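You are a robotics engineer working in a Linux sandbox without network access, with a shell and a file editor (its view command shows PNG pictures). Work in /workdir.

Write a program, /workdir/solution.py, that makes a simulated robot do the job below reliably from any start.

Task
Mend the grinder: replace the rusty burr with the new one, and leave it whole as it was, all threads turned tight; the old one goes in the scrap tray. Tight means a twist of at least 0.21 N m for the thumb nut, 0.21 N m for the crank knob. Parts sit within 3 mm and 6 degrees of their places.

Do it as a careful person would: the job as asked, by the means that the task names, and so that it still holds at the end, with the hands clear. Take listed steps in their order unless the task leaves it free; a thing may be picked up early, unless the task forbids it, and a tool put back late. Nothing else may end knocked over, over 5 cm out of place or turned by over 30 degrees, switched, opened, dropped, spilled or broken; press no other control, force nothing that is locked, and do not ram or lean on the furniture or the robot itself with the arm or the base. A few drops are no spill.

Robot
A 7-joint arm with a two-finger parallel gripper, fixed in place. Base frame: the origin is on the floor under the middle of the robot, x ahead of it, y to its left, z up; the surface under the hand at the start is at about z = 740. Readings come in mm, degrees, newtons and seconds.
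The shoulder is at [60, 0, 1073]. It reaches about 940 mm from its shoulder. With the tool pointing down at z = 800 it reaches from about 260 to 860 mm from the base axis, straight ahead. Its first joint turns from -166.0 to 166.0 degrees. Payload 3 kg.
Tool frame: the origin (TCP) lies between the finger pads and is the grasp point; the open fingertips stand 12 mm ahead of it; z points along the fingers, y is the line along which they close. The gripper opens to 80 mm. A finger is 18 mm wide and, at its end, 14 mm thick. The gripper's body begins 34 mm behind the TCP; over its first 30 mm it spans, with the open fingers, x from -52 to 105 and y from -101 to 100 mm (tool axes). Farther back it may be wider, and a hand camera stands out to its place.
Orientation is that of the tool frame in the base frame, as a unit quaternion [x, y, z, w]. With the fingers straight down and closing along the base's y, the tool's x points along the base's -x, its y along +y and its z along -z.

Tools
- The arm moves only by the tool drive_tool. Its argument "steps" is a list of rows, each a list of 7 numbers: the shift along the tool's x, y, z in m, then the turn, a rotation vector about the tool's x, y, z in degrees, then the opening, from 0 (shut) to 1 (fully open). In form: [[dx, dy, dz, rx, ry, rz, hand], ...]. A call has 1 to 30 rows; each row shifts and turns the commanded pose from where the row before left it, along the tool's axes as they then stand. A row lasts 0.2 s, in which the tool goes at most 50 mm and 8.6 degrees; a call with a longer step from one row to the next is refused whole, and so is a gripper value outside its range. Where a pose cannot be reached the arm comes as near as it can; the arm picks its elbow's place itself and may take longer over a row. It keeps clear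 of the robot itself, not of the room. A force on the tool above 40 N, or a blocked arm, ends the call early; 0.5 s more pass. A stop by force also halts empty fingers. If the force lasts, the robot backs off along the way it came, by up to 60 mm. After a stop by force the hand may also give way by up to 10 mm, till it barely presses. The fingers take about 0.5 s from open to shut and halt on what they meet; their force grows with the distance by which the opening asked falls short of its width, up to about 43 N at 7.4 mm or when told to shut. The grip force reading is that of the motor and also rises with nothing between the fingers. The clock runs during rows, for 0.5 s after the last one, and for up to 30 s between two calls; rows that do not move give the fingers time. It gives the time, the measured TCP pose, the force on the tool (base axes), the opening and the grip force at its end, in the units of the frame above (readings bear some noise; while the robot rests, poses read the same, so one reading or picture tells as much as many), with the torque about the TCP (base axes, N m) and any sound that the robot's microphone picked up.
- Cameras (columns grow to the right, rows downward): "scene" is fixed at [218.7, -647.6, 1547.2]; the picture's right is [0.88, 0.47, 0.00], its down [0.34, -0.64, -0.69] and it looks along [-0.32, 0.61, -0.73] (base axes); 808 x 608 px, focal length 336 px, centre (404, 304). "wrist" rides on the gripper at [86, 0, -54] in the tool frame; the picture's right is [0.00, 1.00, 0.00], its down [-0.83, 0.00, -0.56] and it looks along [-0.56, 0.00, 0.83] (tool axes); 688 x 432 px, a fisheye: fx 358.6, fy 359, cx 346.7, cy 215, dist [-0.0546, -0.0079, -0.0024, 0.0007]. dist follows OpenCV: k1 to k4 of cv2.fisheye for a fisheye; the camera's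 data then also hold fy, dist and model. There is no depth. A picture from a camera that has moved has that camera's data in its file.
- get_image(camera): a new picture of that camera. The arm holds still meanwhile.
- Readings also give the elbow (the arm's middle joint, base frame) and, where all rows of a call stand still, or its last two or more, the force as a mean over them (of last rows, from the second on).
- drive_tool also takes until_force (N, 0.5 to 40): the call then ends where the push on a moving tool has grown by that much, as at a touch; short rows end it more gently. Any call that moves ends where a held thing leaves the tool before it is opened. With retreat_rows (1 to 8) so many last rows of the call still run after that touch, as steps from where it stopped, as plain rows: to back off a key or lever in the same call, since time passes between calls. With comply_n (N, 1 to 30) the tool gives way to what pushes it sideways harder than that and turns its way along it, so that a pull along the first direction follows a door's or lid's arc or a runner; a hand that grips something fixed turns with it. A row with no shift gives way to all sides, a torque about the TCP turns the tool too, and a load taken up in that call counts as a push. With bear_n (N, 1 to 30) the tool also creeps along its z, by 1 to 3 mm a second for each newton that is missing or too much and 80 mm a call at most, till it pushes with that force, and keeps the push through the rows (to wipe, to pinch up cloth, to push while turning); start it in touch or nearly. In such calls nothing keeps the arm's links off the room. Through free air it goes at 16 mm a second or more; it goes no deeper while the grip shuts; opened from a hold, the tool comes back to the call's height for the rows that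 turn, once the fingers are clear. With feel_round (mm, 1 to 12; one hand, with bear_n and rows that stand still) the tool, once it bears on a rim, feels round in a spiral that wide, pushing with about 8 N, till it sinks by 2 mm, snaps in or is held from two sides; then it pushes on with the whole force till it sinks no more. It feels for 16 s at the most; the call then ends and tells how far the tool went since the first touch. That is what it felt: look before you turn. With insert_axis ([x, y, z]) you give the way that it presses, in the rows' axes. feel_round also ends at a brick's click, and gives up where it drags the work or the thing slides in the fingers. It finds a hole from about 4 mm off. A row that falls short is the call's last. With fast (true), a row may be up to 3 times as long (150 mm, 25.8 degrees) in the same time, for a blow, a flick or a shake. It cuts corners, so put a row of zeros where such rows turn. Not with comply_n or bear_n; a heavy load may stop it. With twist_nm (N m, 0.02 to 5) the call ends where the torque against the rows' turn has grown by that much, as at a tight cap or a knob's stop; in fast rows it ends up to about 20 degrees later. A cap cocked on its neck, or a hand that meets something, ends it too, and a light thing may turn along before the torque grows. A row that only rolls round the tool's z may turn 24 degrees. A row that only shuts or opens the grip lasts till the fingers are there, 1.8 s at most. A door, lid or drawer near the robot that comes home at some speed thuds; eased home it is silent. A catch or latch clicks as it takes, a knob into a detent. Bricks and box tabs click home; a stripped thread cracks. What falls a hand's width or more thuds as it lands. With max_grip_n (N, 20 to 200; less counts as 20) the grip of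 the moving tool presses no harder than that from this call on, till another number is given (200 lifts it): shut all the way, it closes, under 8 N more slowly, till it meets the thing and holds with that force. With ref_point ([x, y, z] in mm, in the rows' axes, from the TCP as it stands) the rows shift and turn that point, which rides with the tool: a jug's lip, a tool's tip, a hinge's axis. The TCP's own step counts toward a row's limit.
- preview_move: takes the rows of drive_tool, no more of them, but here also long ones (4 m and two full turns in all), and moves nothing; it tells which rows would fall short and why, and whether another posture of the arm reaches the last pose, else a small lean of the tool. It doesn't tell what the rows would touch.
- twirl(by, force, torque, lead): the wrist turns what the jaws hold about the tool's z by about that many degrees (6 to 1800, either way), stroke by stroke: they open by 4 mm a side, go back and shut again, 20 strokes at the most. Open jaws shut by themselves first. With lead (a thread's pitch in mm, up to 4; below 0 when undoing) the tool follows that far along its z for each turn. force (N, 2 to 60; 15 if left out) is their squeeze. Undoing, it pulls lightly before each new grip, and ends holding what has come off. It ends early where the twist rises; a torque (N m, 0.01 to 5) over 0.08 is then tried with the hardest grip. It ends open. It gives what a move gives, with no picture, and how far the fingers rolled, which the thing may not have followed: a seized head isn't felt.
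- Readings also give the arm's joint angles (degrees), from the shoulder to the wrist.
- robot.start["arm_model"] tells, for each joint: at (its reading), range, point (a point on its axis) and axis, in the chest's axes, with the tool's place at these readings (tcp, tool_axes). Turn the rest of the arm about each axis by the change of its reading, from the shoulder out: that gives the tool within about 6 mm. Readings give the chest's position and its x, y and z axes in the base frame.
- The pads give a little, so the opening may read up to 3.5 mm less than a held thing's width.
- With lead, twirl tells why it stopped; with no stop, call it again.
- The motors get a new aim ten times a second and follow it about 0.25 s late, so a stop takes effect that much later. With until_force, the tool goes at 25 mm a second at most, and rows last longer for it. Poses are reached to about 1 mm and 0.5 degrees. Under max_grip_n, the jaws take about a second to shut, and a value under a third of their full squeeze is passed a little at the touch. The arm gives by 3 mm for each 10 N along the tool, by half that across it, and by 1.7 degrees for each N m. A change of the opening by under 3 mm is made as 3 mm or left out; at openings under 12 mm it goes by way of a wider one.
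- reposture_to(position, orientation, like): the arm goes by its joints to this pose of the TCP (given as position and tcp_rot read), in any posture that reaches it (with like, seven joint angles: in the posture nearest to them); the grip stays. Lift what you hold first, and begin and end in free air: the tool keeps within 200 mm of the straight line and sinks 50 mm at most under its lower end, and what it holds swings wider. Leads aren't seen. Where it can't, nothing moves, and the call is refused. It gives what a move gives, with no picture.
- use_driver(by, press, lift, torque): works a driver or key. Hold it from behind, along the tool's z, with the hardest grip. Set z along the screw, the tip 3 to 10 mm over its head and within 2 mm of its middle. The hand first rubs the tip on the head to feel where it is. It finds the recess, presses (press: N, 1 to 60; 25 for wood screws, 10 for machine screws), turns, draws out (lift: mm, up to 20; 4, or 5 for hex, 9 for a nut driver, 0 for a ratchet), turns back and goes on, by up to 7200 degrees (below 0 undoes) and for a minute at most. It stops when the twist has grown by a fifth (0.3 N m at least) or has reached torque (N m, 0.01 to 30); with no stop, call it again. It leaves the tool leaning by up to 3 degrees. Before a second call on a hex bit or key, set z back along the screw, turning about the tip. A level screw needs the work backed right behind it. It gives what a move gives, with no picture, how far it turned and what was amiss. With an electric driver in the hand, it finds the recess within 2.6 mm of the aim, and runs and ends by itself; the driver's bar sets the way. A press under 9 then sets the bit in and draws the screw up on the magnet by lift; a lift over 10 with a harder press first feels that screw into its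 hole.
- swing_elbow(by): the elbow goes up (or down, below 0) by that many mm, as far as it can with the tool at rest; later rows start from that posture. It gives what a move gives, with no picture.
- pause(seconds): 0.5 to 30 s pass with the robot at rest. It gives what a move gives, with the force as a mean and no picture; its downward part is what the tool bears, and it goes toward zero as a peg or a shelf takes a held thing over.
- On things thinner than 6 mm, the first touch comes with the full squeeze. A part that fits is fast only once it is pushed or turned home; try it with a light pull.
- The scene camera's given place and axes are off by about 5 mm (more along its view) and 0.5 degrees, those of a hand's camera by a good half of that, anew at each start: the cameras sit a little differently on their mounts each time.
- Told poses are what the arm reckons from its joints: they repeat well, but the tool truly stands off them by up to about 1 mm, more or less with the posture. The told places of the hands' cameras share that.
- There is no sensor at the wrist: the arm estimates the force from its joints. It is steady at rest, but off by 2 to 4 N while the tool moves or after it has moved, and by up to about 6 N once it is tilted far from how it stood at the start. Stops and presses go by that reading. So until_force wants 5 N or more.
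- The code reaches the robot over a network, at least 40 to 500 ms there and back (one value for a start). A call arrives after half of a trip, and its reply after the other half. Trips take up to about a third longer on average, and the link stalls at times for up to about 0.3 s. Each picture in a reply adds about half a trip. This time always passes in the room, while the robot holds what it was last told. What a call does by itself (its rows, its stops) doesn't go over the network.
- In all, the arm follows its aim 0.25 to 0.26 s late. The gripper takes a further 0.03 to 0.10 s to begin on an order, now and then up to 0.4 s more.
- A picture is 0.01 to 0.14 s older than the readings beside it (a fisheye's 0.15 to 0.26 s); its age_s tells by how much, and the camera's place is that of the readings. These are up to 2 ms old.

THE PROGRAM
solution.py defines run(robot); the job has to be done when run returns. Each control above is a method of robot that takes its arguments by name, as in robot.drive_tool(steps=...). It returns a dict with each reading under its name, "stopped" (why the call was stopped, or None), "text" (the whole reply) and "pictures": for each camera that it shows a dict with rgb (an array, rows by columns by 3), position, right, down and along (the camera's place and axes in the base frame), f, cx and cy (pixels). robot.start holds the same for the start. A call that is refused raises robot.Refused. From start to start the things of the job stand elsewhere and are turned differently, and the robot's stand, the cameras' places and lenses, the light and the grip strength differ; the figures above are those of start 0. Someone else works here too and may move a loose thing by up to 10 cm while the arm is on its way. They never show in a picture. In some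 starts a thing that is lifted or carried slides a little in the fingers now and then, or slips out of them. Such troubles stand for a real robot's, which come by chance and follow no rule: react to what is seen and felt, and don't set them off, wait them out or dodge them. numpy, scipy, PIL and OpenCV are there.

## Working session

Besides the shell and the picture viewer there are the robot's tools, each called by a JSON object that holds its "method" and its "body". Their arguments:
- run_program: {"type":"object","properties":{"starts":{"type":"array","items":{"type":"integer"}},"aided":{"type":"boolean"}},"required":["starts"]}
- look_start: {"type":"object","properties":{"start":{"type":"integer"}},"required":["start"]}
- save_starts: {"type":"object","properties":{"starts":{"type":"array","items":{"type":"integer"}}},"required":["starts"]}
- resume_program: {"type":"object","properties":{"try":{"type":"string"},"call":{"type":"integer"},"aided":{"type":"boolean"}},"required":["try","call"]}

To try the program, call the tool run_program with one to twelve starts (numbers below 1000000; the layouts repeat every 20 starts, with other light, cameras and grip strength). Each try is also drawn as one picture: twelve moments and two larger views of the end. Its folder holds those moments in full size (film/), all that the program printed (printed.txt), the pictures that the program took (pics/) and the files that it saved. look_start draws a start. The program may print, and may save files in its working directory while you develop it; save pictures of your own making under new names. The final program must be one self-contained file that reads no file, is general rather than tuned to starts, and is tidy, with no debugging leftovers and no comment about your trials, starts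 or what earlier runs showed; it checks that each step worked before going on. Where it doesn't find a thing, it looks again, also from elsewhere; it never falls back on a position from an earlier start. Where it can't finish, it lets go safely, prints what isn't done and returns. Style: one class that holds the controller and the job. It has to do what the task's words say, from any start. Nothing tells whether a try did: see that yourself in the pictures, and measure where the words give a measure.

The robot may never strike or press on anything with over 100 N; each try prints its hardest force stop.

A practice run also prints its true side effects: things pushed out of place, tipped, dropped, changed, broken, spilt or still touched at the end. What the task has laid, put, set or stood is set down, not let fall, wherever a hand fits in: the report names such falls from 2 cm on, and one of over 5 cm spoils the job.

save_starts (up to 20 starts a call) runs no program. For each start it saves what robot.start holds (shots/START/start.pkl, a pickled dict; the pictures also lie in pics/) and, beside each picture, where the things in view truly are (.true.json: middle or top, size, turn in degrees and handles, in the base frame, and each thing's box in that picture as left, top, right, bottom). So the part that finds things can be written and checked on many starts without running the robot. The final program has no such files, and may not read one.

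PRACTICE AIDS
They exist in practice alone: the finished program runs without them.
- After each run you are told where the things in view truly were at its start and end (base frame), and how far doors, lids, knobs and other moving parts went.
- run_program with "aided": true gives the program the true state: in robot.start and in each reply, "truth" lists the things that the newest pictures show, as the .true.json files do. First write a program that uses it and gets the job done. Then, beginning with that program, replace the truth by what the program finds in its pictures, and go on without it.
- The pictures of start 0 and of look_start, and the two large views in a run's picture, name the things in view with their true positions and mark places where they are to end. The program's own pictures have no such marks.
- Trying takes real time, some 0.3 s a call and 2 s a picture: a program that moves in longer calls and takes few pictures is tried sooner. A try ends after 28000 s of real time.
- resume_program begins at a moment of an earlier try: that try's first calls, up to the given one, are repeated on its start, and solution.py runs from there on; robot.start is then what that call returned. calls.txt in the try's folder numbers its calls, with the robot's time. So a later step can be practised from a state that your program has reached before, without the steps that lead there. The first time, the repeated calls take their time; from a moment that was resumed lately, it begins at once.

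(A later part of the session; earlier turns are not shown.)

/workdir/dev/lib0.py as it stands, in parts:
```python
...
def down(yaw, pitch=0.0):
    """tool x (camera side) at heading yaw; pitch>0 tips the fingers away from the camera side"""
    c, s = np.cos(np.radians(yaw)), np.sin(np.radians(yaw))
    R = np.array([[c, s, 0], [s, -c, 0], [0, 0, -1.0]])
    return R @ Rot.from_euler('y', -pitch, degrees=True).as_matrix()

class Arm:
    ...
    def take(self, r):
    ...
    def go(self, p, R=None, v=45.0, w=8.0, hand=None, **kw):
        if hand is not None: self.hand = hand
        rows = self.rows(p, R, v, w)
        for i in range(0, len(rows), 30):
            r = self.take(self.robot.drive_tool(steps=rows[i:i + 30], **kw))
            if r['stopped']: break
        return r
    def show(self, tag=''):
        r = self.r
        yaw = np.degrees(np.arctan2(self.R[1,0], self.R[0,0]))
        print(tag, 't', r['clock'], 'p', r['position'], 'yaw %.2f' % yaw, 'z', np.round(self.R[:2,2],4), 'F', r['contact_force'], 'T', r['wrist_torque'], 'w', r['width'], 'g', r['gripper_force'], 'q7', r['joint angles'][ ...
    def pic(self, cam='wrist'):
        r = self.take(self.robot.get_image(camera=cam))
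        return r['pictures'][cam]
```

```bash
cd /workdir; ls -R runs/002_start0 | head -60; head -c 1500 runs/002_start0/printed.txt; head -5 runs/002_start0/calls.txt | cut -c1-300; cat > dev/mont.py <<'EOF'
import sys, cv2, numpy as np
# usage: mont.py out cols scale files...
out, cols, sc = sys.argv[1], int(sys.argv[2]), float(sys.argv[3])
crop=None; fs=[]; flip=False
for a in sys.argv[4:]:
    if a.startswith('crop='): crop=list(map(int,a[5:].split(',')))
    elif a=='flip': flip=True
    else: fs.append(a)
ims=[]
for f in fs:
    im=cv2.imread(f)
    if crop: im=im[crop[1]:crop[3],crop[0]:crop[2]]
    if flip: im=im[::-1,::-1]
    im=cv2.resize(im,None,fx=sc,fy=sc,interpolation=cv2.INTER_CUBIC if sc>1 else cv2.INTER_AREA)
    cv2.putText(im,f.split('/')[-1][:-4] if '/pics/' not in f else f.split('/')[-3][:12]+':'+f.split('/')[-1][:3],(2,12),0,0.4,(255,255,255),1)
    ims.append(im)
h=max(i.shape[0] for i in ims); w=max(i.shape[1] for i in ims)
ims=[np.pad(i,((0,h-i.shape[0]),(0,w-i.shape[1]),(0,0))) for i in ims]
while len(ims)%cols: ims.append(np.zeros_like(ims[0]))
cv2.imwrite(out,np.vstack([np.hstack(ims[j:j+cols]) for j in range(0,len(ims),cols)]))
EOF
```

```text
runs/002_start0:
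calls.txt
film
film.png
pics
printed.txt
solution.py

runs/002_start0/film:
00_0s.png
01_5s.png
02_5s.png
03_11s.png
04_16s.png
05_24s.png
06_24s.png
07_29s.png
08_36s.png
09_41s.png
10_41s.png
11_44s.png

runs/002_start0/pics:
000_scene.json
000_scene.png
000_wrist.json
000_wrist.png
002_wrist.json
002_wrist.png
007_wrist.json
007_wrist.png
011_wrist.json
011_wrist.png
016_wrist.json
016_wrist.png
024_wrist.json
024_wrist.png
028_wrist.json
028_wrist.png
032_wrist.json
032_wrist.png
037_wrist.json
037_wrist.png
042_wrist.json
042_wrist.png
[{'name': 'new burr', 'centre': [660.0, 313.0, 755.0], 'size': [42.0, 42.0, 30.0], 'yaw': -158.0, 'tilt': 0, 'foot_top_z': [740.0, 770.0]}, {'name': 'ring burr', 'centre': [550.0, 409.0, 787.0], 'size': [58.0, 58.0, 26.0], 'yaw': -45.0, 'tilt': 0, 'foot_top_z': [774.0, 800.0]}, {'name': 'grinder hopper', 'centre': [550.0, 409.0, 822.0], 'size': [158.0, 62.0, 45.0], 'yaw': -45.0, 'tilt': 0, 'foot_top_z': [800.0, 845.0]}, {'name': 'bearing bridge', 'centre': [550.0, 409.0, 854.0], 'size': [58.0, 24.0, 18.0], 'yaw': -45.0, 'tilt': 0, 'foot_top_z': [845.0, 862.0]}, {'name': 'grinder crank', 'centre': [578.0, 437.0, 890.0], 'size': [25.0, 102.0, 56.0], 'yaw': -45.0, 'tilt': 0, 'foot_top_z': [862.0, 918.0]}, {'name': 'thumb nut', 'centre': [503.0, 455.0, 814.0], 'size': [28.0, 28.0, 15.0], 'yaw': -45.0, 'tilt': 0, 'foot_top_z': [806.0, 821.0]}, {'name': 'thumb nut', 'centre': [597.0, 362.0, 814.0], 'size': [28.0, 28.0, 15.0], 'yaw': -45.0, 'tilt': 0, 'foot_top_z': [806.0, 821.0]}, {'name': 'crank knob', 'centre': [550.0, 409.0, 884.0], 'size': [32.0, 32.0, 20.0], 'yaw': -45.0, 'tilt': 0, 'foot_top_z': [874.0, 894.0]}, {'name': 'scrap tray', 'top': [424.0, 678.0, 744.0], 'size': [98.0, 128.0], 'yaw': -153.0}, {'name': 'scrap tray', 'centre':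 [424.0, 678.0, 752.0], 'size': [140.0, 110.0, 25.0], 'yaw': -63.0, 'tilt': 0, 'foot_top_z': [740.0, 765.0]}]
clock: 2.1
position: [551.2, 408.2, 1049.1]
tcp_rot: [-0.383, 0.924, -0.001, -0.002]
contact_force: [-0.5, -0.7, 0.9]
wrist_torque: [-0.1 2.1 s drive_tool
2 2.2 s get_image
3 3.0 s drive_tool
4 4.4 s drive_tool
5 5.2 s drive_tool
```

```bash
cd /workdir; python3 dev/mont.py dev/a.png 1 2 flip runs/002_start0/pics/007_wrist.png;  python3 dev/mont.py dev/b.png 2 2 crop=150,50,550,400 runs/002_start0/pics/{024,028,037,042}_wrist.png
```

```text
(no output)
```

View /workdir/dev/a.png

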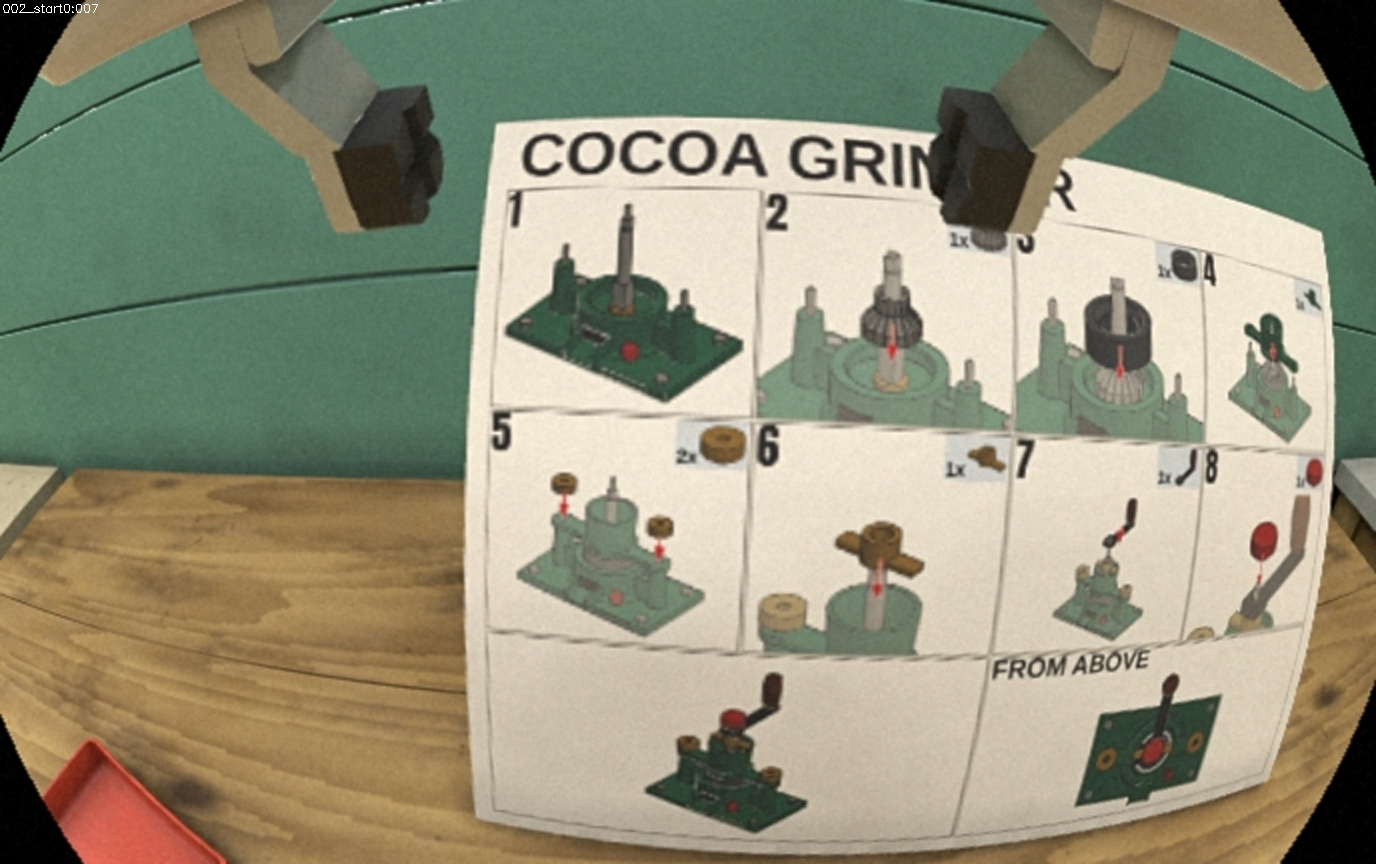

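View /workdir/dev/b.png

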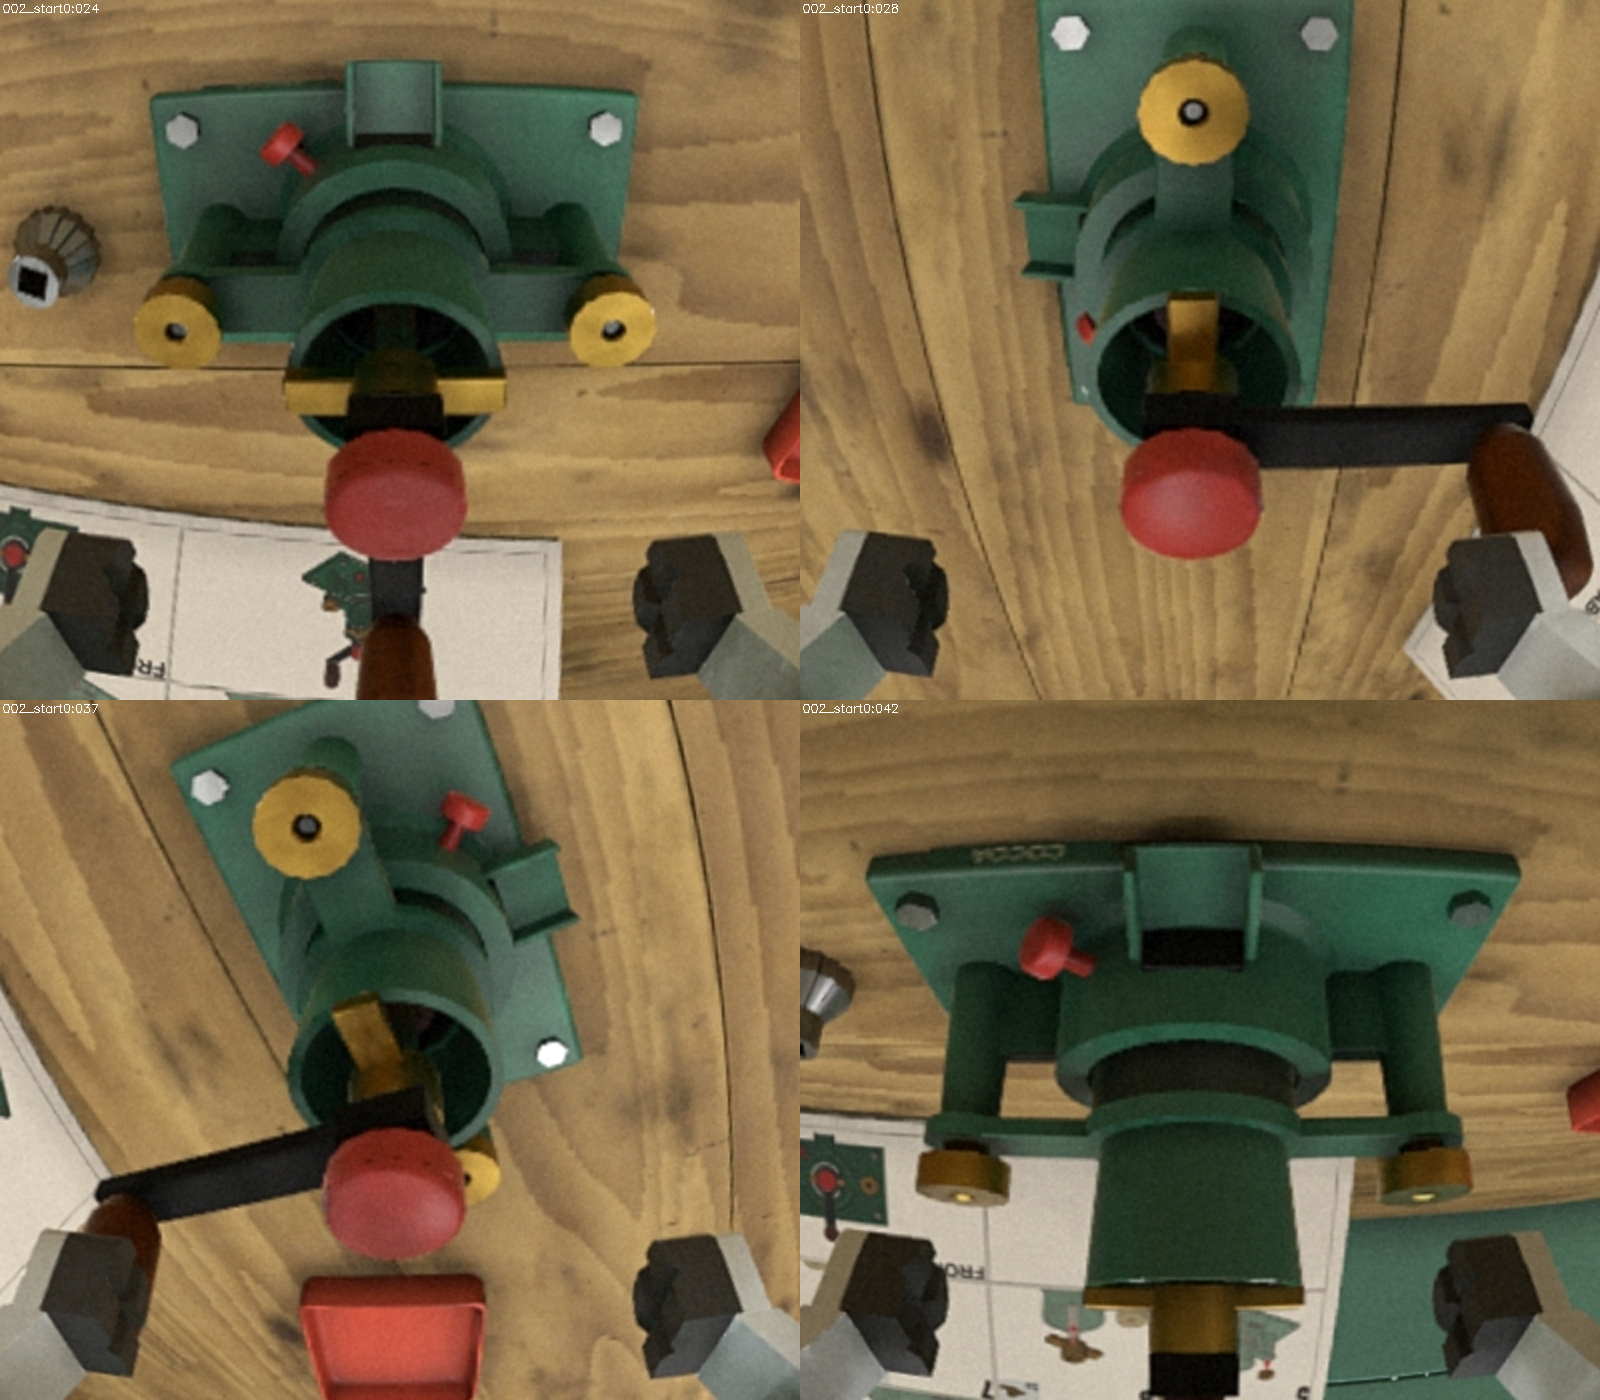

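```bash
cd /workdir; python3 dev/mont.py dev/a.png 1 2.2 flip crop=0,0,688,350 runs/002_start0/pics/{011,016}_wrist.png
```

```text
(no output)
```

View /workdir/dev/a.png

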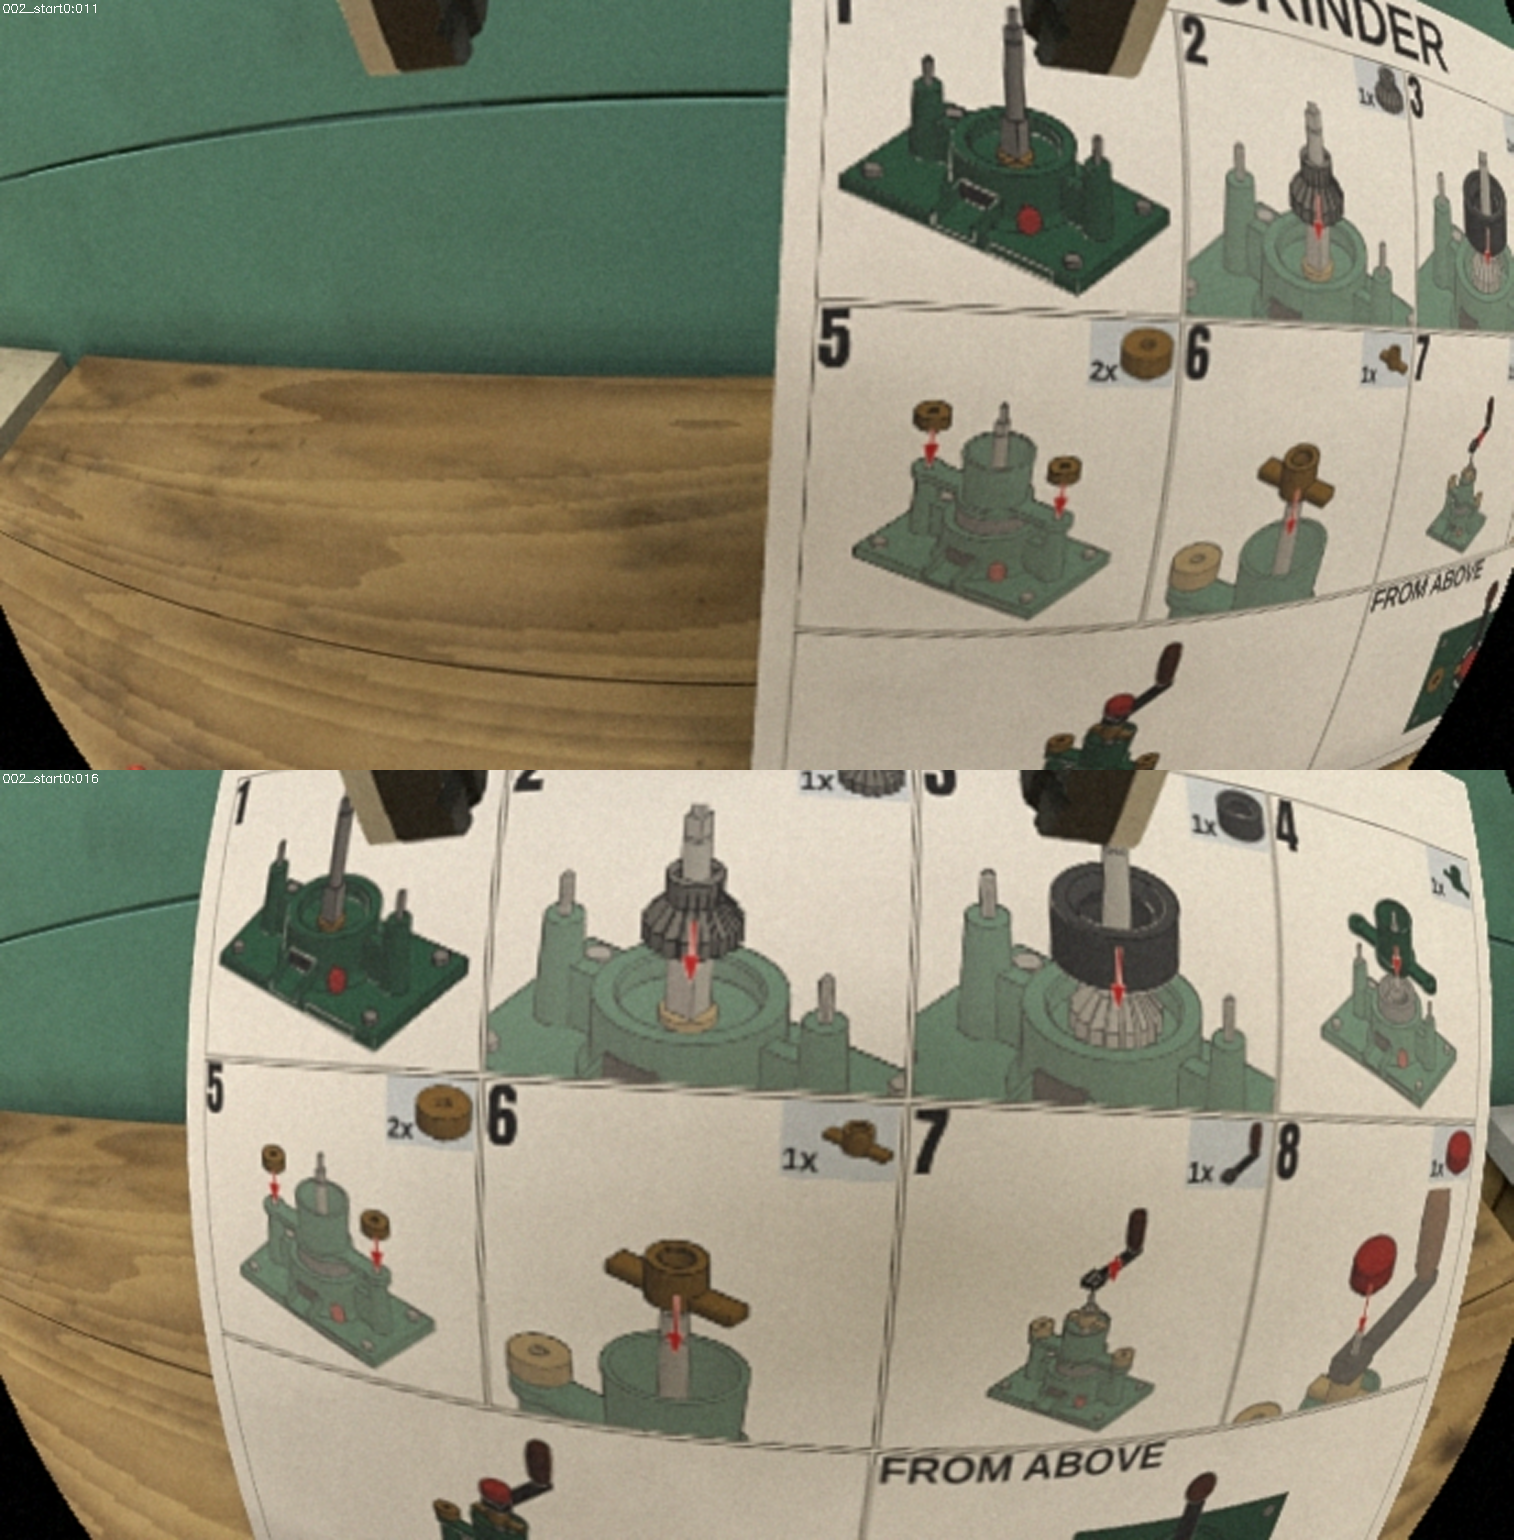

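View /workdir/runs/002_start0/film.png

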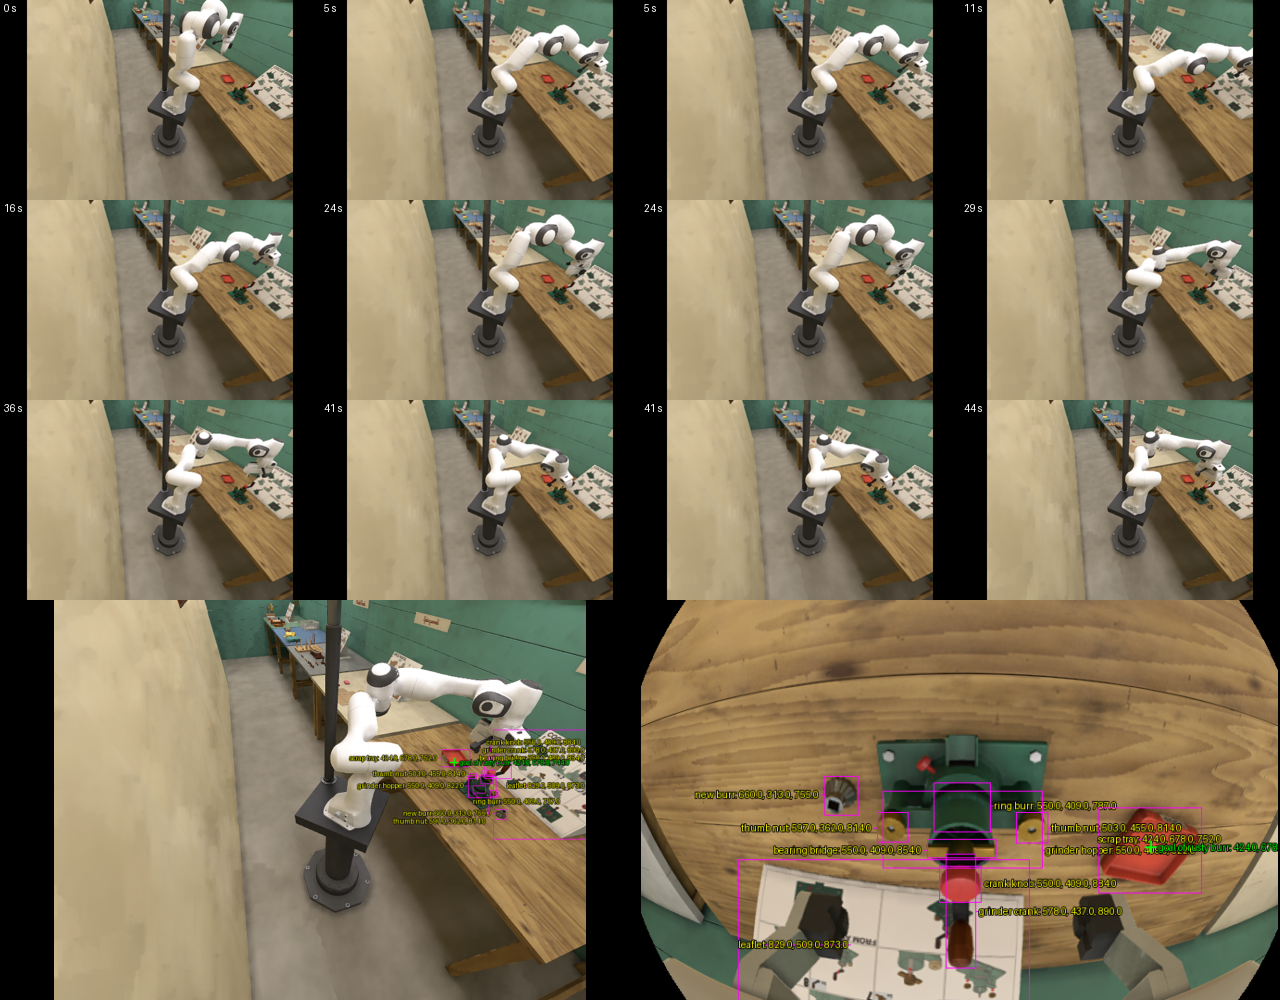

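```bash
cd /workdir; cat > dev/e2.py <<'EOF'
def run(robot):
    a = Arm(robot)
    H = a.T['grinder hopper']; c = np.array([550.1, 408.7]); yaw = H['yaw']
    u = np.array([np.cos(np.radians(yaw)), np.sin(np.radians(yaw)), 0]); v = np.array([-u[1], u[0], 0])
    G = lambda x, y, z: np.array([c[0], c[1], 0]) + x*u + y*v + np.array([0, 0, z])
    Z=[0,0,0,0,0,0,1]
    R = down(yaw - 90)
    a.go(G(0, 0, 950), R); a.show('arr')
    for i in range(2):
        a.take(robot.drive_tool(steps=[Z])); a.show('zero')
    a.take(robot.pause(seconds=1)); a.show('pause')
    for i in range(3):
        a.go(G(0, 0, 950), R); a.show('again')
    for i in range(3):
        a.take(robot.drive_tool(steps=[[0.0002,0,0,0,0,0,1]])); a.show('0.2')
    a.go(G(0, 0, 920), R, hand=0.6); a.show('920')
    a.go(G(0, 0, 888), R, v=10); a.show('888')
    a.go(G(0, 0, 888), R, v=10); a.show('888')
    a.pic()
    r = a.take(robot.twirl(by=-90, force=40, lead=-1.5)); print(r['text']); a.show()
    print(a.T['crank knob'], a.T['grinder crank'])
    a.pic()
EOF
cat dev/lib0.py dev/e2.py > solution.py
```

```text
(no output)
```

{"method": "run_program", "body": {"starts": [0], "aided": true}}

```text
start 0: the program ran to its end; ended at 22 s after 16 calls; force stops 0; side effects: none; picture: runs/003_start0/film.png
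truly, at the start (base frame, mm): new burr middle [660.0, 313.0, 755.0], turned -158.0 degrees; ring burr middle [550.0, 409.0, 787.0], turned -45.0 degrees; grinder hopper middle [550.0, 409.0, 822.0], turned -45.0 degrees; bearing bridge middle [550.0, 409.0, 854.0], turned -45.0 degrees; grinder crank middle [578.0, 437.0, 890.0], turned -45.0 degrees; thumb nut middle [503.0, 455.0, 814.0], turned -45.0 degrees; thumb nut middle [597.0, 362.0, 814.0], turned -45.0 degrees; crank knob middle [550.0, 409.0, 884.0], turned -45.0 degrees; scrap tray top [424.0, 678.0, 744.0], turned -153.0 degrees; scrap tray middle [424.0, 678.0, 752.0], turned -63.0 degrees
truly, at the end (base frame, mm): new burr middle [660.0, 313.0, 755.0], turned -158.0 degrees; ring burr middle [550.0, 409.0, 787.0], turned -45.0 degrees; grinder hopper middle [550.0, 409.0, 822.0], turned -45.0 degrees; bearing bridge middle [550.0, 409.0, 854.0], turned -45.0 degrees; grinder crank middle [578.0, 437.0, 890.0], turned -45.0 degrees; thumb nut middle [503.0, 455.0, 814.0], turned -45.0 degrees; thumb nut middle [597.0, 362.0, 814.0], turned -45.0 degrees; crank knob middle [550.0, 409.0, 885.0], turned 45.0 degrees; rusty burr middle [550.0, 409.0, 793.0], turned -45.0 degrees; scrap tray top [424.0, 678.0, 744.0], turned -153.0 degrees; leaflet middle [829.0, 509.0, 873.0], turned -51.0 degrees; scrap tray middle [424.0, 678.0, 752.0], turned -63.0 degrees
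aw -135.08 z [-0.0026  0.0011] F [2.1, -0.2, -0.7] T [-0.17, 0.02, -0.08] w 80.0 g 0.2 q7 -8.0 stop None
zero t 5.3 p [550.0, 408.3, 949.4] yaw -135.08 z [-0.0026  0.0011] F [2.1, -0.1, -0.5] T [-0.17, 0.03, -0.09] w 80.0 g 0.1 q7 -8.0 stop None
pause t 6.8 p [550.0, 408.3, 949.4] yaw -135.08 z [-0.0026  0.0011] F [2.1, -0.1, -0.5] T [-0.17, 0.03, -0.08] w 80.0 g 0.1 q7 -8.0 stop None
again t 7.6 p [550.3, 408.6, 950.1] yaw -135.08 z [-0.0026  0.0011] F [-1.1, -0.3, 0.4] T [-0.2, -0.27, -0.05] w 80.0 g 0.0 q7 -8.0 stop None
again t 8.4 p [550.2, 408.7, 950.2] yaw -135.08 z [-0.0026  0.0011] F [-0.5, 0.5, 0.5] T [-0.29, -0.2, -0.04] w 80.0 g 0.0 q7 -8.0 stop None
again t 9.2 p [549.8, 409.5, 950.1] yaw -134.72 z [ 0.006 -0.004] F [-0.7, -1.7, 0.4] T [-0.03, -0.1, 0.06] w 80.0 g 0.0 q7 -7.9 stop None
0.2 t 10.0 p [549.9, 409.5, 950.1] yaw -134.72 z [ 0.006 -0.004] F [-0.6, -1.7, 0.5] T [-0.02, -0.09, 0.05] w 80.0 g 0.1 q7 -7.9 stop None
0.2 t 10.7 p [549.6, 408.6, 949.9] yaw -134.72 z [ 0.006 -0.004] F [-0.5, -1.1, 1.0] T [-0.08, 0.0, 0.02] w 80.0 g 0.1 q7 -7.9 stop None
0.2 t 11.5 p [549.5, 408.7, 949.8] yaw -134.72 z [ 0.006 -0.004] F [-0.5, -1.0, 1.1] T [-0.07, 0.0, 0.02] w 80.0 g 0.1 q7 -7.9 stop None
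920 t 12.3 p [550.4, 409.0, 920.5] yaw -134.82 z [0.0011 0.0026] F [-0.3, -3.2, 0.3] T [0.23, -0.16, 0.02] w 48.1 g 0.0 q7 -8.6 stop None
888 t 13.7 p [550.0, 408.1, 887.7] yaw -135.33 z [0.0011 0.0026] F [-1.4, -2.4, -1.9] T [-0.11, -0.28, -0.05] w 48.1 g 0.0 q7 -8.5 stop None
888 t 14.4 p [550.2, 408.4, 888.1] yaw -134.97 z [-0.0022 -0.0052] F [-0.5, -0.3, 2.0] T [-0.22, -0.2, -0.16] w 48.1 g 0.1 q7 -8.5 stop None
clock: 21.7
position: [549.3, 408.5, 888.5]
tcp_rot: [0.924, -0.382, 0.001, 0.0]
contact_force: [-1.7, -0.3, 0.7]
mean force: [-1.54, -1.05, 0.19]
wrist_torque: [-0.16, -0.25, -0.16]
width: 48.1
gripper_force: 0.0
joint angles: [24.4, 29.4, 16.7, 107.2, -11.7, 45.1, -87.7]
elbow: [254.1, 113.9, 1310.1]
chest position: [0.1, -0.0, 1073.1]
chest axes: [[1.0, 0.0, 0.0], [0.0, 1.0, 0.0], [0.0, 0.0, 1.0]]
fingers rolled: -90.0
strokes: 2
 t 21.7 p [549.3, 408.5, 888.5] yaw -44.92 z [ 0.0018 -0.0008] F [-1.7, -0.3, 0.7] T [-0.16, -0.25, -0.16] w 48.1 g 0.0 q7 -87.7 stop None
{'name': 'crank knob', 'centre': [550.0, 409.0, 885.0], 'size': [32.0, 32.0, 20.0], 'yaw': 45.0, 'tilt': 0, 'foot_top_z': [875.0, 895.0]} {'name': 'grinder crank', 'centre': [578.0, 437.0, 890.0], 'size': [25.0, 102.0, 56.0], 'yaw': -45.0, 'tilt': 1, 'foot_top_z': [861.0, 919.0]}
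```

```bash
cd /workdir; cat $(ls -d runs/* | tail -1)/printed.txt
```

```text
arr t 2.9 p [548.7, 409.6, 950.5] yaw -135.08 z [-0.0018 -0.0008] F [1.3, -1.2, -1.4] T [-0.13, 0.0, -0.1] w 80.0 g 0.1 q7 -7.8 stop None
zero t 4.5 p [550.0, 408.2, 949.1] yaw -135.08 z [-0.0026  0.0011] F [2.1, -0.2, -0.7] T [-0.17, 0.02, -0.08] w 80.0 g 0.2 q7 -8.0 stop None
zero t 5.3 p [550.0, 408.3, 949.4] yaw -135.08 z [-0.0026  0.0011] F [2.1, -0.1, -0.5] T [-0.17, 0.03, -0.09] w 80.0 g 0.1 q7 -8.0 stop None
pause t 6.8 p [550.0, 408.3, 949.4] yaw -135.08 z [-0.0026  0.0011] F [2.1, -0.1, -0.5] T [-0.17, 0.03, -0.08] w 80.0 g 0.1 q7 -8.0 stop None
again t 7.6 p [550.3, 408.6, 950.1] yaw -135.08 z [-0.0026  0.0011] F [-1.1, -0.3, 0.4] T [-0.2, -0.27, -0.05] w 80.0 g 0.0 q7 -8.0 stop None
again t 8.4 p [550.2, 408.7, 950.2] yaw -135.08 z [-0.0026  0.0011] F [-0.5, 0.5, 0.5] T [-0.29, -0.2, -0.04] w 80.0 g 0.0 q7 -8.0 stop None
again t 9.2 p [549.8, 409.5, 950.1] yaw -134.72 z [ 0.006 -0.004] F [-0.7, -1.7, 0.4] T [-0.03, -0.1, 0.06] w 80.0 g 0.0 q7 -7.9 stop None
0.2 t 10.0 p [549.9, 409.5, 950.1] yaw -134.72 z [ 0.006 -0.004] F [-0.6, -1.7, 0.5] T [-0.02, -0.09, 0.05] w 80.0 g 0.1 q7 -7.9 stop None
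0.2 t 10.7 p [549.6, 408.6, 949.9] yaw -134.72 z [ 0.006 -0.004] F [-0.5, -1.1, 1.0] T [-0.08, 0.0, 0.02] w 80.0 g 0.1 q7 -7.9 stop None
0.2 t 11.5 p [549.5, 408.7, 949.8] yaw -134.72 z [ 0.006 -0.004] F [-0.5, -1.0, 1.1] T [-0.07, 0.0, 0.02] w 80.0 g 0.1 q7 -7.9 stop None
920 t 12.3 p [550.4, 409.0, 920.5] yaw -134.82 z [0.0011 0.0026] F [-0.3, -3.2, 0.3] T [0.23, -0.16, 0.02] w 48.1 g 0.0 q7 -8.6 stop None
888 t 13.7 p [550.0, 408.1, 887.7] yaw -135.33 z [0.0011 0.0026] F [-1.4, -2.4, -1.9] T [-0.11, -0.28, -0.05] w 48.1 g 0.0 q7 -8.5 stop None
888 t 14.4 p [550.2, 408.4, 888.1] yaw -134.97 z [-0.0022 -0.0052] F [-0.5, -0.3, 2.0] T [-0.22, -0.2, -0.16] w 48.1 g 0.1 q7 -8.5 stop None
clock: 21.7
position: [549.3, 408.5, 888.5]
tcp_rot: [0.924, -0.382, 0.001, 0.0]
contact_force: [-1.7, -0.3, 0.7]
mean force: [-1.54, -1.05, 0.19]
wrist_torque: [-0.16, -0.25, -0.16]
width: 48.1
gripper_force: 0.0
joint angles: [24.4, 29.4, 16.7, 107.2, -11.7, 45.1, -87.7]
elbow: [254.1, 113.9, 1310.1]
chest position: [0.1, -0.0, 1073.1]
chest axes: [[1.0, 0.0, 0.0], [0.0, 1.0, 0.0], [0.0, 0.0, 1.0]]
fingers rolled: -90.0
strokes: 2
 t 21.7 p [549.3, 408.5, 888.5] yaw -44.92 z [ 0.0018 -0.0008] F [-1.7, -0.3, 0.7] T [-0.16, -0.25, -0.16] w 48.1 g 0.0 q7 -87.7 stop None
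{'name': 'crank knob', 'centre': [550.0, 409.0, 885.0], 'size': [32.0, 32.0, 20.0], 'yaw': 45.0, 'tilt': 0, 'foot_top_z': [875.0, 895.0]} {'name': 'grinder crank', 'centre': [578.0, 437.0, 890.0], 'size': [25.0, 102.0, 56.0], 'yaw': -45.0, 'tilt': 1, 'foot_top_z': [861.0, 919.0]}
```

```bash
cd /workdir; cat > dev/lib0.py <<'EOF'
import numpy as np, cv2, pickle, json
from scipy.spatial.transform import Rotation as Rot
LOG = open('log.txt', 'w')
def log(*a):
    print(*a, file=LOG); LOG.flush()

def down(yaw, pitch=0.0):
    c, s = np.cos(np.radians(yaw)), np.sin(np.radians(yaw))
    R = np.array([[c, s, 0], [s, -c, 0], [0, 0, -1.0]])
    return R @ Rot.from_euler('y', -pitch, degrees=True).as_matrix()

class Arm:
    def __init__(self, robot):
        self.robot = robot
        self.T = {}
        r = robot.start
        if 'position' not in r: r = robot.pause(seconds=0.5)
        self.take(r)
        self.hand = r['width'] / 80 if r['gripper_force'] < 5 else 0.0
        self.hand = min(self.hand, 1.0)
        self.sync()
    def take(self, r):
        if 'position' in r:
            self.r = r
            self.p = np.array(r['position'], float)
            self.R = Rot.from_quat(r['tcp_rot']).as_matrix()
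        tr = r.get('truth')
        if tr:
            self.nuts=[t for t in tr if t['name']=='thumb nut']
            for t in tr:
                if 'centre' in t:
                    self.T[t['name']] = t
        return r
    def tr(self, *names):
        for n in names:
            for t in (self.nuts if n=='thumb nut' else [self.T.get(n)]):
                if t: log('   ', n, t['centre'], t['yaw'], t['tilt'], t['foot_top_z'])
    def sync(self):
        self.cp, self.cR, self.n = self.p.copy(), self.R.copy(), 1
    def blend(self):
        self.n += 1
        k = max(1 / self.n, 0.25)
        if np.linalg.norm(self.p - self.cp) > 4: k = 1
        self.cp += k * (self.p - self.cp)
        self.cR = self.cR @ Rot.from_rotvec(k * Rot.from_matrix(self.cR.T @ self.R).as_rotvec()).as_matrix()
    def rows(self, p, R=None, v=45.0, w=8.0):
        p0, R0 = self.cp, self.cR
        R = R0 if R is None else R
        p = np.asarray(p, float)
        rv = Rot.from_matrix(R0.T @ R).as_rotvec(degrees=True)
        n = int(max(1, np.ceil(np.linalg.norm(p - p0) / v), np.ceil(np.linalg.norm(rv) / w)))
        out = []
        Rk = R0
        for k in range(n):
            d = Rk.T @ (p - p0) / n / 1000
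            out.append([*map(float, d), *map(float, rv / n), float(self.hand)])
            Rk = Rk @ Rot.from_rotvec(rv / n, degrees=True).as_matrix()
        self.cp, self.cR = p.copy(), R
        return out
    def go(self, p, R=None, v=45.0, w=8.0, hand=None, still=0, free=True, **kw):
        if hand is not None: self.hand = hand
        rows = self.rows(p, R, v, w) + [[0, 0, 0, 0, 0, 0, self.hand]] * still
        for i in range(0, len(rows), 30):
            r = self.take(self.robot.drive_tool(steps=rows[i:i + 30], **kw))
            if r['stopped']:
                log('STOP', r['stopped']); self.sync(); return r
        if free: self.blend()
        return r
    def grip(self, mm, **kw):
        self.hand = mm / 80
        return self.take(self.robot.drive_tool(steps=[[0, 0, 0, 0, 0, 0, self.hand]] * 2, **kw))
    def twirl(self, **kw):
        r = self.take(self.robot.twirl(**kw)); self.sync()
        self.hand = min(1, r['width'] / 80) if r['gripper_force'] < 5 else 0.0
        log('twirl', kw, {k: v for k, v in r.items() if k not in ('text','truth','pictures','chest axes','chest position','elbow','position','tcp_rot','contact_force','wrist_torque')})
        return r
    def show(self, tag=''):
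        r = self.r
        yaw = np.degrees(np.arctan2(self.R[1,0], self.R[0,0]))
        log(tag, 't', r['clock'], 'p', r['position'], 'e', np.round(self.p - self.cp, 1), 'yaw %.1f' % yaw, 'z', np.round(np.degrees(self.R[:2,2]),1), 'F', r['contact_force'], 'Tz', r['wrist_torque'][2], 'w', r['width'], 'g', r['gripper_force'], 'q7', r['joint angles'][6], r.get('sound', ''))
    def pic(self, cam='wrist'):
        r = self.take(self.robot.get_image(camera=cam))
        return r['pictures'][cam]
c0 = np.array([550.1, 408.7]); yaw = -45
u = np.array([np.cos(np.radians(yaw)), np.sin(np.radians(yaw)), 0]); v = np.array([-u[1], u[0], 0])
G = lambda x, y, z: np.array([c0[0], c0[1], 0]) + x*u + y*v + np.array([0, 0, z])
EOF
cat > dev/e3.py <<'EOF'
def run(robot):
    a = Arm(robot)
    R = down(yaw - 90)
    a.go(G(0, 0, 950), R, still=2); a.show('arr')
    a.go(G(0, 0, 920), R, hand=0.6); a.show('920')
    a.go(G(0, 0, 888), R, v=10); a.show('888')
    for i in range(8):
        r = a.twirl(by=-180, force=40, lead=-2); a.show(); a.pic(); a.tr('crank knob', 'grinder crank')
        if r['gripper_force'] > 5: break
    a.go(a.p + [0,0,25], v=5, until_force=10); a.show(); a.pic(); a.tr('crank knob', 'grinder crank')
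EOF
cat dev/lib0.py dev/e3.py > solution.py
```

```text
(no output)
```

{"method": "run_program", "body": {"starts": [0], "aided": true}}

```text
start 0: the program ran to its end; ended at 147 s after 21 calls; force stops 0; side effects: none; picture: runs/004_start0/film.png
truly, at the start (base frame, mm): new burr middle [660.0, 313.0, 755.0], turned -158.0 degrees; ring burr middle [550.0, 409.0, 787.0], turned -45.0 degrees; grinder hopper middle [550.0, 409.0, 822.0], turned -45.0 degrees; bearing bridge middle [550.0, 409.0, 854.0], turned -45.0 degrees; grinder crank middle [578.0, 437.0, 890.0], turned -45.0 degrees; thumb nut middle [503.0, 455.0, 814.0], turned -45.0 degrees; thumb nut middle [597.0, 362.0, 814.0], turned -45.0 degrees; crank knob middle [550.0, 409.0, 884.0], turned -45.0 degrees; scrap tray top [424.0, 678.0, 744.0], turned -153.0 degrees; scrap tray middle [424.0, 678.0, 752.0], turned -63.0 degrees
truly, at the end (base frame, mm): new burr middle [660.0, 313.0, 755.0], turned -158.0 degrees; ring burr middle [550.0, 409.0, 787.0], turned -45.0 degrees; grinder hopper middle [550.0, 409.0, 822.0], turned -45.0 degrees; bearing bridge middle [550.0, 409.0, 854.0], turned -45.0 degrees; grinder crank middle [578.0, 437.0, 890.0], turned -45.0 degrees; thumb nut middle [503.0, 455.0, 814.0], turned -45.0 degrees; thumb nut middle [597.0, 362.0, 814.0], turned -45.0 degrees; crank knob middle [550.0, 409.0, 888.0], turned -45.0 degrees; scrap tray top [424.0, 678.0, 744.0], turned -153.0 degrees; leaflet middle [829.0, 509.0, 873.0], turned -51.0 degrees; scrap tray middle [424.0, 678.0, 752.0], turned -63.0 degrees
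```

```bash
cd /workdir; d=$(ls -d runs/* | tail -1); ls $d; cat $d/log.txt; tail -2 $d/calls.txt
```

```text
calls.txt
film
film.png
log.txt
pics
printed.txt
solution.py
arr t 2.7 p [550.5, 408.3, 949.4] e [ 0.2 -0.2 -0.3] yaw -135.1 z [-0.1  0.1] F [-0.1, -1.1, -0.2] Tz -0.06 w 80.0 g 0.0 q7 -8.0 
920 t 4.0 p [549.9, 408.0, 919.6] e [-0.1 -0.5 -0.3] yaw -135.1 z [-0.1  0.1] F [-1.4, 0.3, -0.4] Tz 0.01 w 48.1 g 0.2 q7 -8.3 
888 t 5.4 p [550.0, 408.7, 887.8] e [-0.1  0.  -0.2] yaw -135.1 z [-0.1  0.1] F [-1.0, -2.0, 0.6] Tz 0.08 w 48.1 g 0.1 q7 -8.6 
twirl {'by': -180, 'force': 40, 'lead': -2} {'stopped': None, 'clock': 15.7, 'mean force': [-0.92, -0.03, -0.43], 'width': 48.1, 'gripper_force': 0.1, 'joint angles': [15.6, 31.2, 26.4, 106.8, -18.8, 46.3, -173.3], 'fingers rolled': -180.0, 'strokes': 2}
 t 15.7 p [549.6, 408.7, 888.5] e [0. 0. 0.] yaw 45.0 z [ 0.1 -0.2] F [-0.9, 0.0, -0.5] Tz -0.02 w 48.1 g 0.1 q7 -173.3 
    crank knob [550.0, 409.0, 885.0] 135.0 0 [875.0, 895.0]
    grinder crank [578.0, 437.0, 890.0] -45.0 1 [861.0, 919.0]
twirl {'by': -180, 'force': 40, 'lead': -2} {'stopped': None, 'clock': 34.1, 'mean force': [-0.24, -0.57, -0.07], 'width': 48.1, 'gripper_force': 0.0, 'joint angles': [11.1, 32.5, 31.3, 106.7, -22.6, 46.9, -170.9], 'fingers rolled': -180.0, 'strokes': 2}
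 t 34.1 p [549.8, 408.9, 889.0] e [0. 0. 0.] yaw 45.0 z [ 0.1 -0.1] F [-0.3, -0.6, -0.1] Tz -0.11 w 48.1 g 0.0 q7 -170.9 
    crank knob [550.0, 409.0, 885.0] -45.0 0 [875.0, 895.0]
    grinder crank [578.0, 437.0, 890.0] -45.0 1 [861.0, 919.0]
twirl {'by': -180, 'force': 40, 'lead': -2} {'stopped': None, 'clock': 52.8, 'mean force': [-0.59, -0.36, -1.05], 'width': 48.1, 'gripper_force': 0.1, 'joint angles': [8.0, 33.6, 35.0, 106.5, -25.5, 47.9, -169.4], 'fingers rolled': -180.0, 'strokes': 2}
 t 52.8 p [549.4, 408.5, 889.7] e [0. 0. 0.] yaw 45.3 z [ 0.  -0.1] F [-0.5, -0.3, -1.0] Tz -0.11 w 48.1 g 0.1 q7 -169.4 
    crank knob [550.0, 409.0, 886.0] 135.0 0 [876.0, 896.0]
    grinder crank [578.0, 437.0, 890.0] -45.0 1 [861.0, 919.0]
twirl {'by': -180, 'force': 40, 'lead': -2} {'stopped': None, 'clock': 71.3, 'mean force': [0.07, -0.84, -0.61], 'width': 48.1, 'gripper_force': 0.1, 'joint angles': [5.6, 34.7, 37.8, 106.0, -27.6, 48.9, -168.3], 'fingers rolled': -180.0, 'strokes': 2}
 t 71.3 p [550.0, 409.1, 890.3] e [0. 0. 0.] yaw 45.5 z [-0.1 -0. ] F [0.1, -0.8, -0.7] Tz -0.15 w 48.1 g 0.1 q7 -168.3 
    crank knob [550.0, 409.0, 886.0] -45.0 0 [876.0, 896.0]
    grinder crank [578.0, 437.0, 890.0] -45.0 1 [861.0, 919.0]
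twirl {'by': -180, 'force': 40, 'lead': -2} {'stopped': None, 'clock': 90.0, 'mean force': [0.94, 0.59, 1.04], 'width': 48.1, 'gripper_force': 0.0, 'joint angles': [4.0, 35.2, 39.6, 106.2, -29.5, 49.5, -167.2], 'fingers rolled': -180.0, 'strokes': 2}
 t 90.0 p [548.7, 407.7, 890.8] e [0. 0. 0.] yaw 45.5 z [ 0.1 -0.5] F [0.9, 0.6, 1.0] Tz -0.06 w 48.1 g 0.0 q7 -167.2 
    crank knob [550.0, 409.0, 887.0] 135.0 0 [877.0, 897.0]
    grinder crank [578.0, 437.0, 890.0] -45.0 1 [861.0, 919.0]
twirl {'by': -180, 'force': 40, 'lead': -2} {'stopped': None, 'clock': 108.1, 'mean force': [-0.4, 0.15, 1.85], 'width': 48.1, 'gripper_force': 0.1, 'joint angles': [2.9, 36.1, 41.1, 105.6, -30.8, 50.0, -166.6], 'fingers rolled': -180.0, 'strokes': 2}
 t 108.1 p [550.4, 409.7, 891.5] e [0. 0. 0.] yaw 45.6 z [ 0.2 -0.2] F [-0.4, 0.2, 1.8] Tz -0.2 w 48.1 g 0.1 q7 -166.6 
    crank knob [550.0, 409.0, 887.0] -45.0 0 [877.0, 897.0]
    grinder crank [578.0, 437.0, 890.0] -45.0 1 [861.0, 919.0]
twirl {'by': -180, 'force': 40, 'lead': -2} {'stopped': None, 'clock': 126.9, 'mean force': [-1.94, -0.73, -0.27], 'width': 48.1, 'gripper_force': 0.1, 'joint angles': [1.6, 36.1, 42.4, 106.3, -31.4, 49.8, -166.3], 'fingers rolled': -180.0, 'strokes': 2}
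 t 126.9 p [548.7, 407.9, 892.1] e [0. 0. 0.] yaw 45.6 z [0.1 0. ] F [-1.9, -0.7, -0.3] Tz -0.07 w 48.1 g 0.1 q7 -166.3 
    crank knob [550.0, 409.0, 888.0] 135.0 0 [878.0, 898.0]
    grinder crank [578.0, 437.0, 890.0] -45.0 1 [861.0, 919.0]
twirl {'by': -180, 'force': 40, 'lead': -2} {'stopped': None, 'clock': 145.6, 'mean force': [-0.26, -0.86, 0.27], 'width': 48.1, 'gripper_force': 0.1, 'joint angles': [1.1, 36.9, 43.2, 105.5, -32.2, 50.4, -166.0], 'fingers rolled': -180.0, 'strokes': 2}
 t 145.6 p [550.7, 409.8, 893.0] e [0. 0. 0.] yaw 45.8 z [0.1 0. ] F [-0.3, -0.9, 0.3] Tz -0.03 w 48.1 g 0.1 q7 -166.0 
    crank knob [550.0, 409.0, 888.0] -45.0 0 [878.0, 898.0]
    grinder crank [578.0, 437.0, 890.0] -45.0 1 [861.0, 919.0]
 t 147.3 p [550.2, 410.0, 917.7] e [-0.2  0.1 -0.1] yaw 45.8 z [0.1 0. ] F [-0.9, -1.8, 1.1] Tz -0.1 w 48.1 g 0.1 q7 -167.0 
    crank knob [550.0, 409.0, 888.0] -45.0 0 [878.0, 898.0]
    grinder crank [578.0, 437.0, 890.0] -45.0 1 [861.0, 919.0]
20 147.3 s drive_tool
21 147.4 s get_image
```

```bash
cd /workdir; cat > dev/e3.py <<'EOF'
def run(robot):
    a = Arm(robot)
    for i in range(8):
        r = a.twirl(by=-360, force=20, lead=-1); a.show(); a.pic(); a.tr('crank knob')
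        if r['gripper_force'] > 5: break
    log(r['text'])
    a.go(a.p + [0,0,25], v=5, until_force=10); a.show(); a.pic(); a.tr('crank knob', 'grinder crank')
EOF
cat dev/lib0.py dev/e3.py > solution.py; cat > dev/l.sh <<'EOF'
cd /workdir; d=$(ls -d runs/* | tail -1); echo $d; cat $d/log.txt; tail -1 $d/calls.txt; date
EOF
```

```text
(no output)
```

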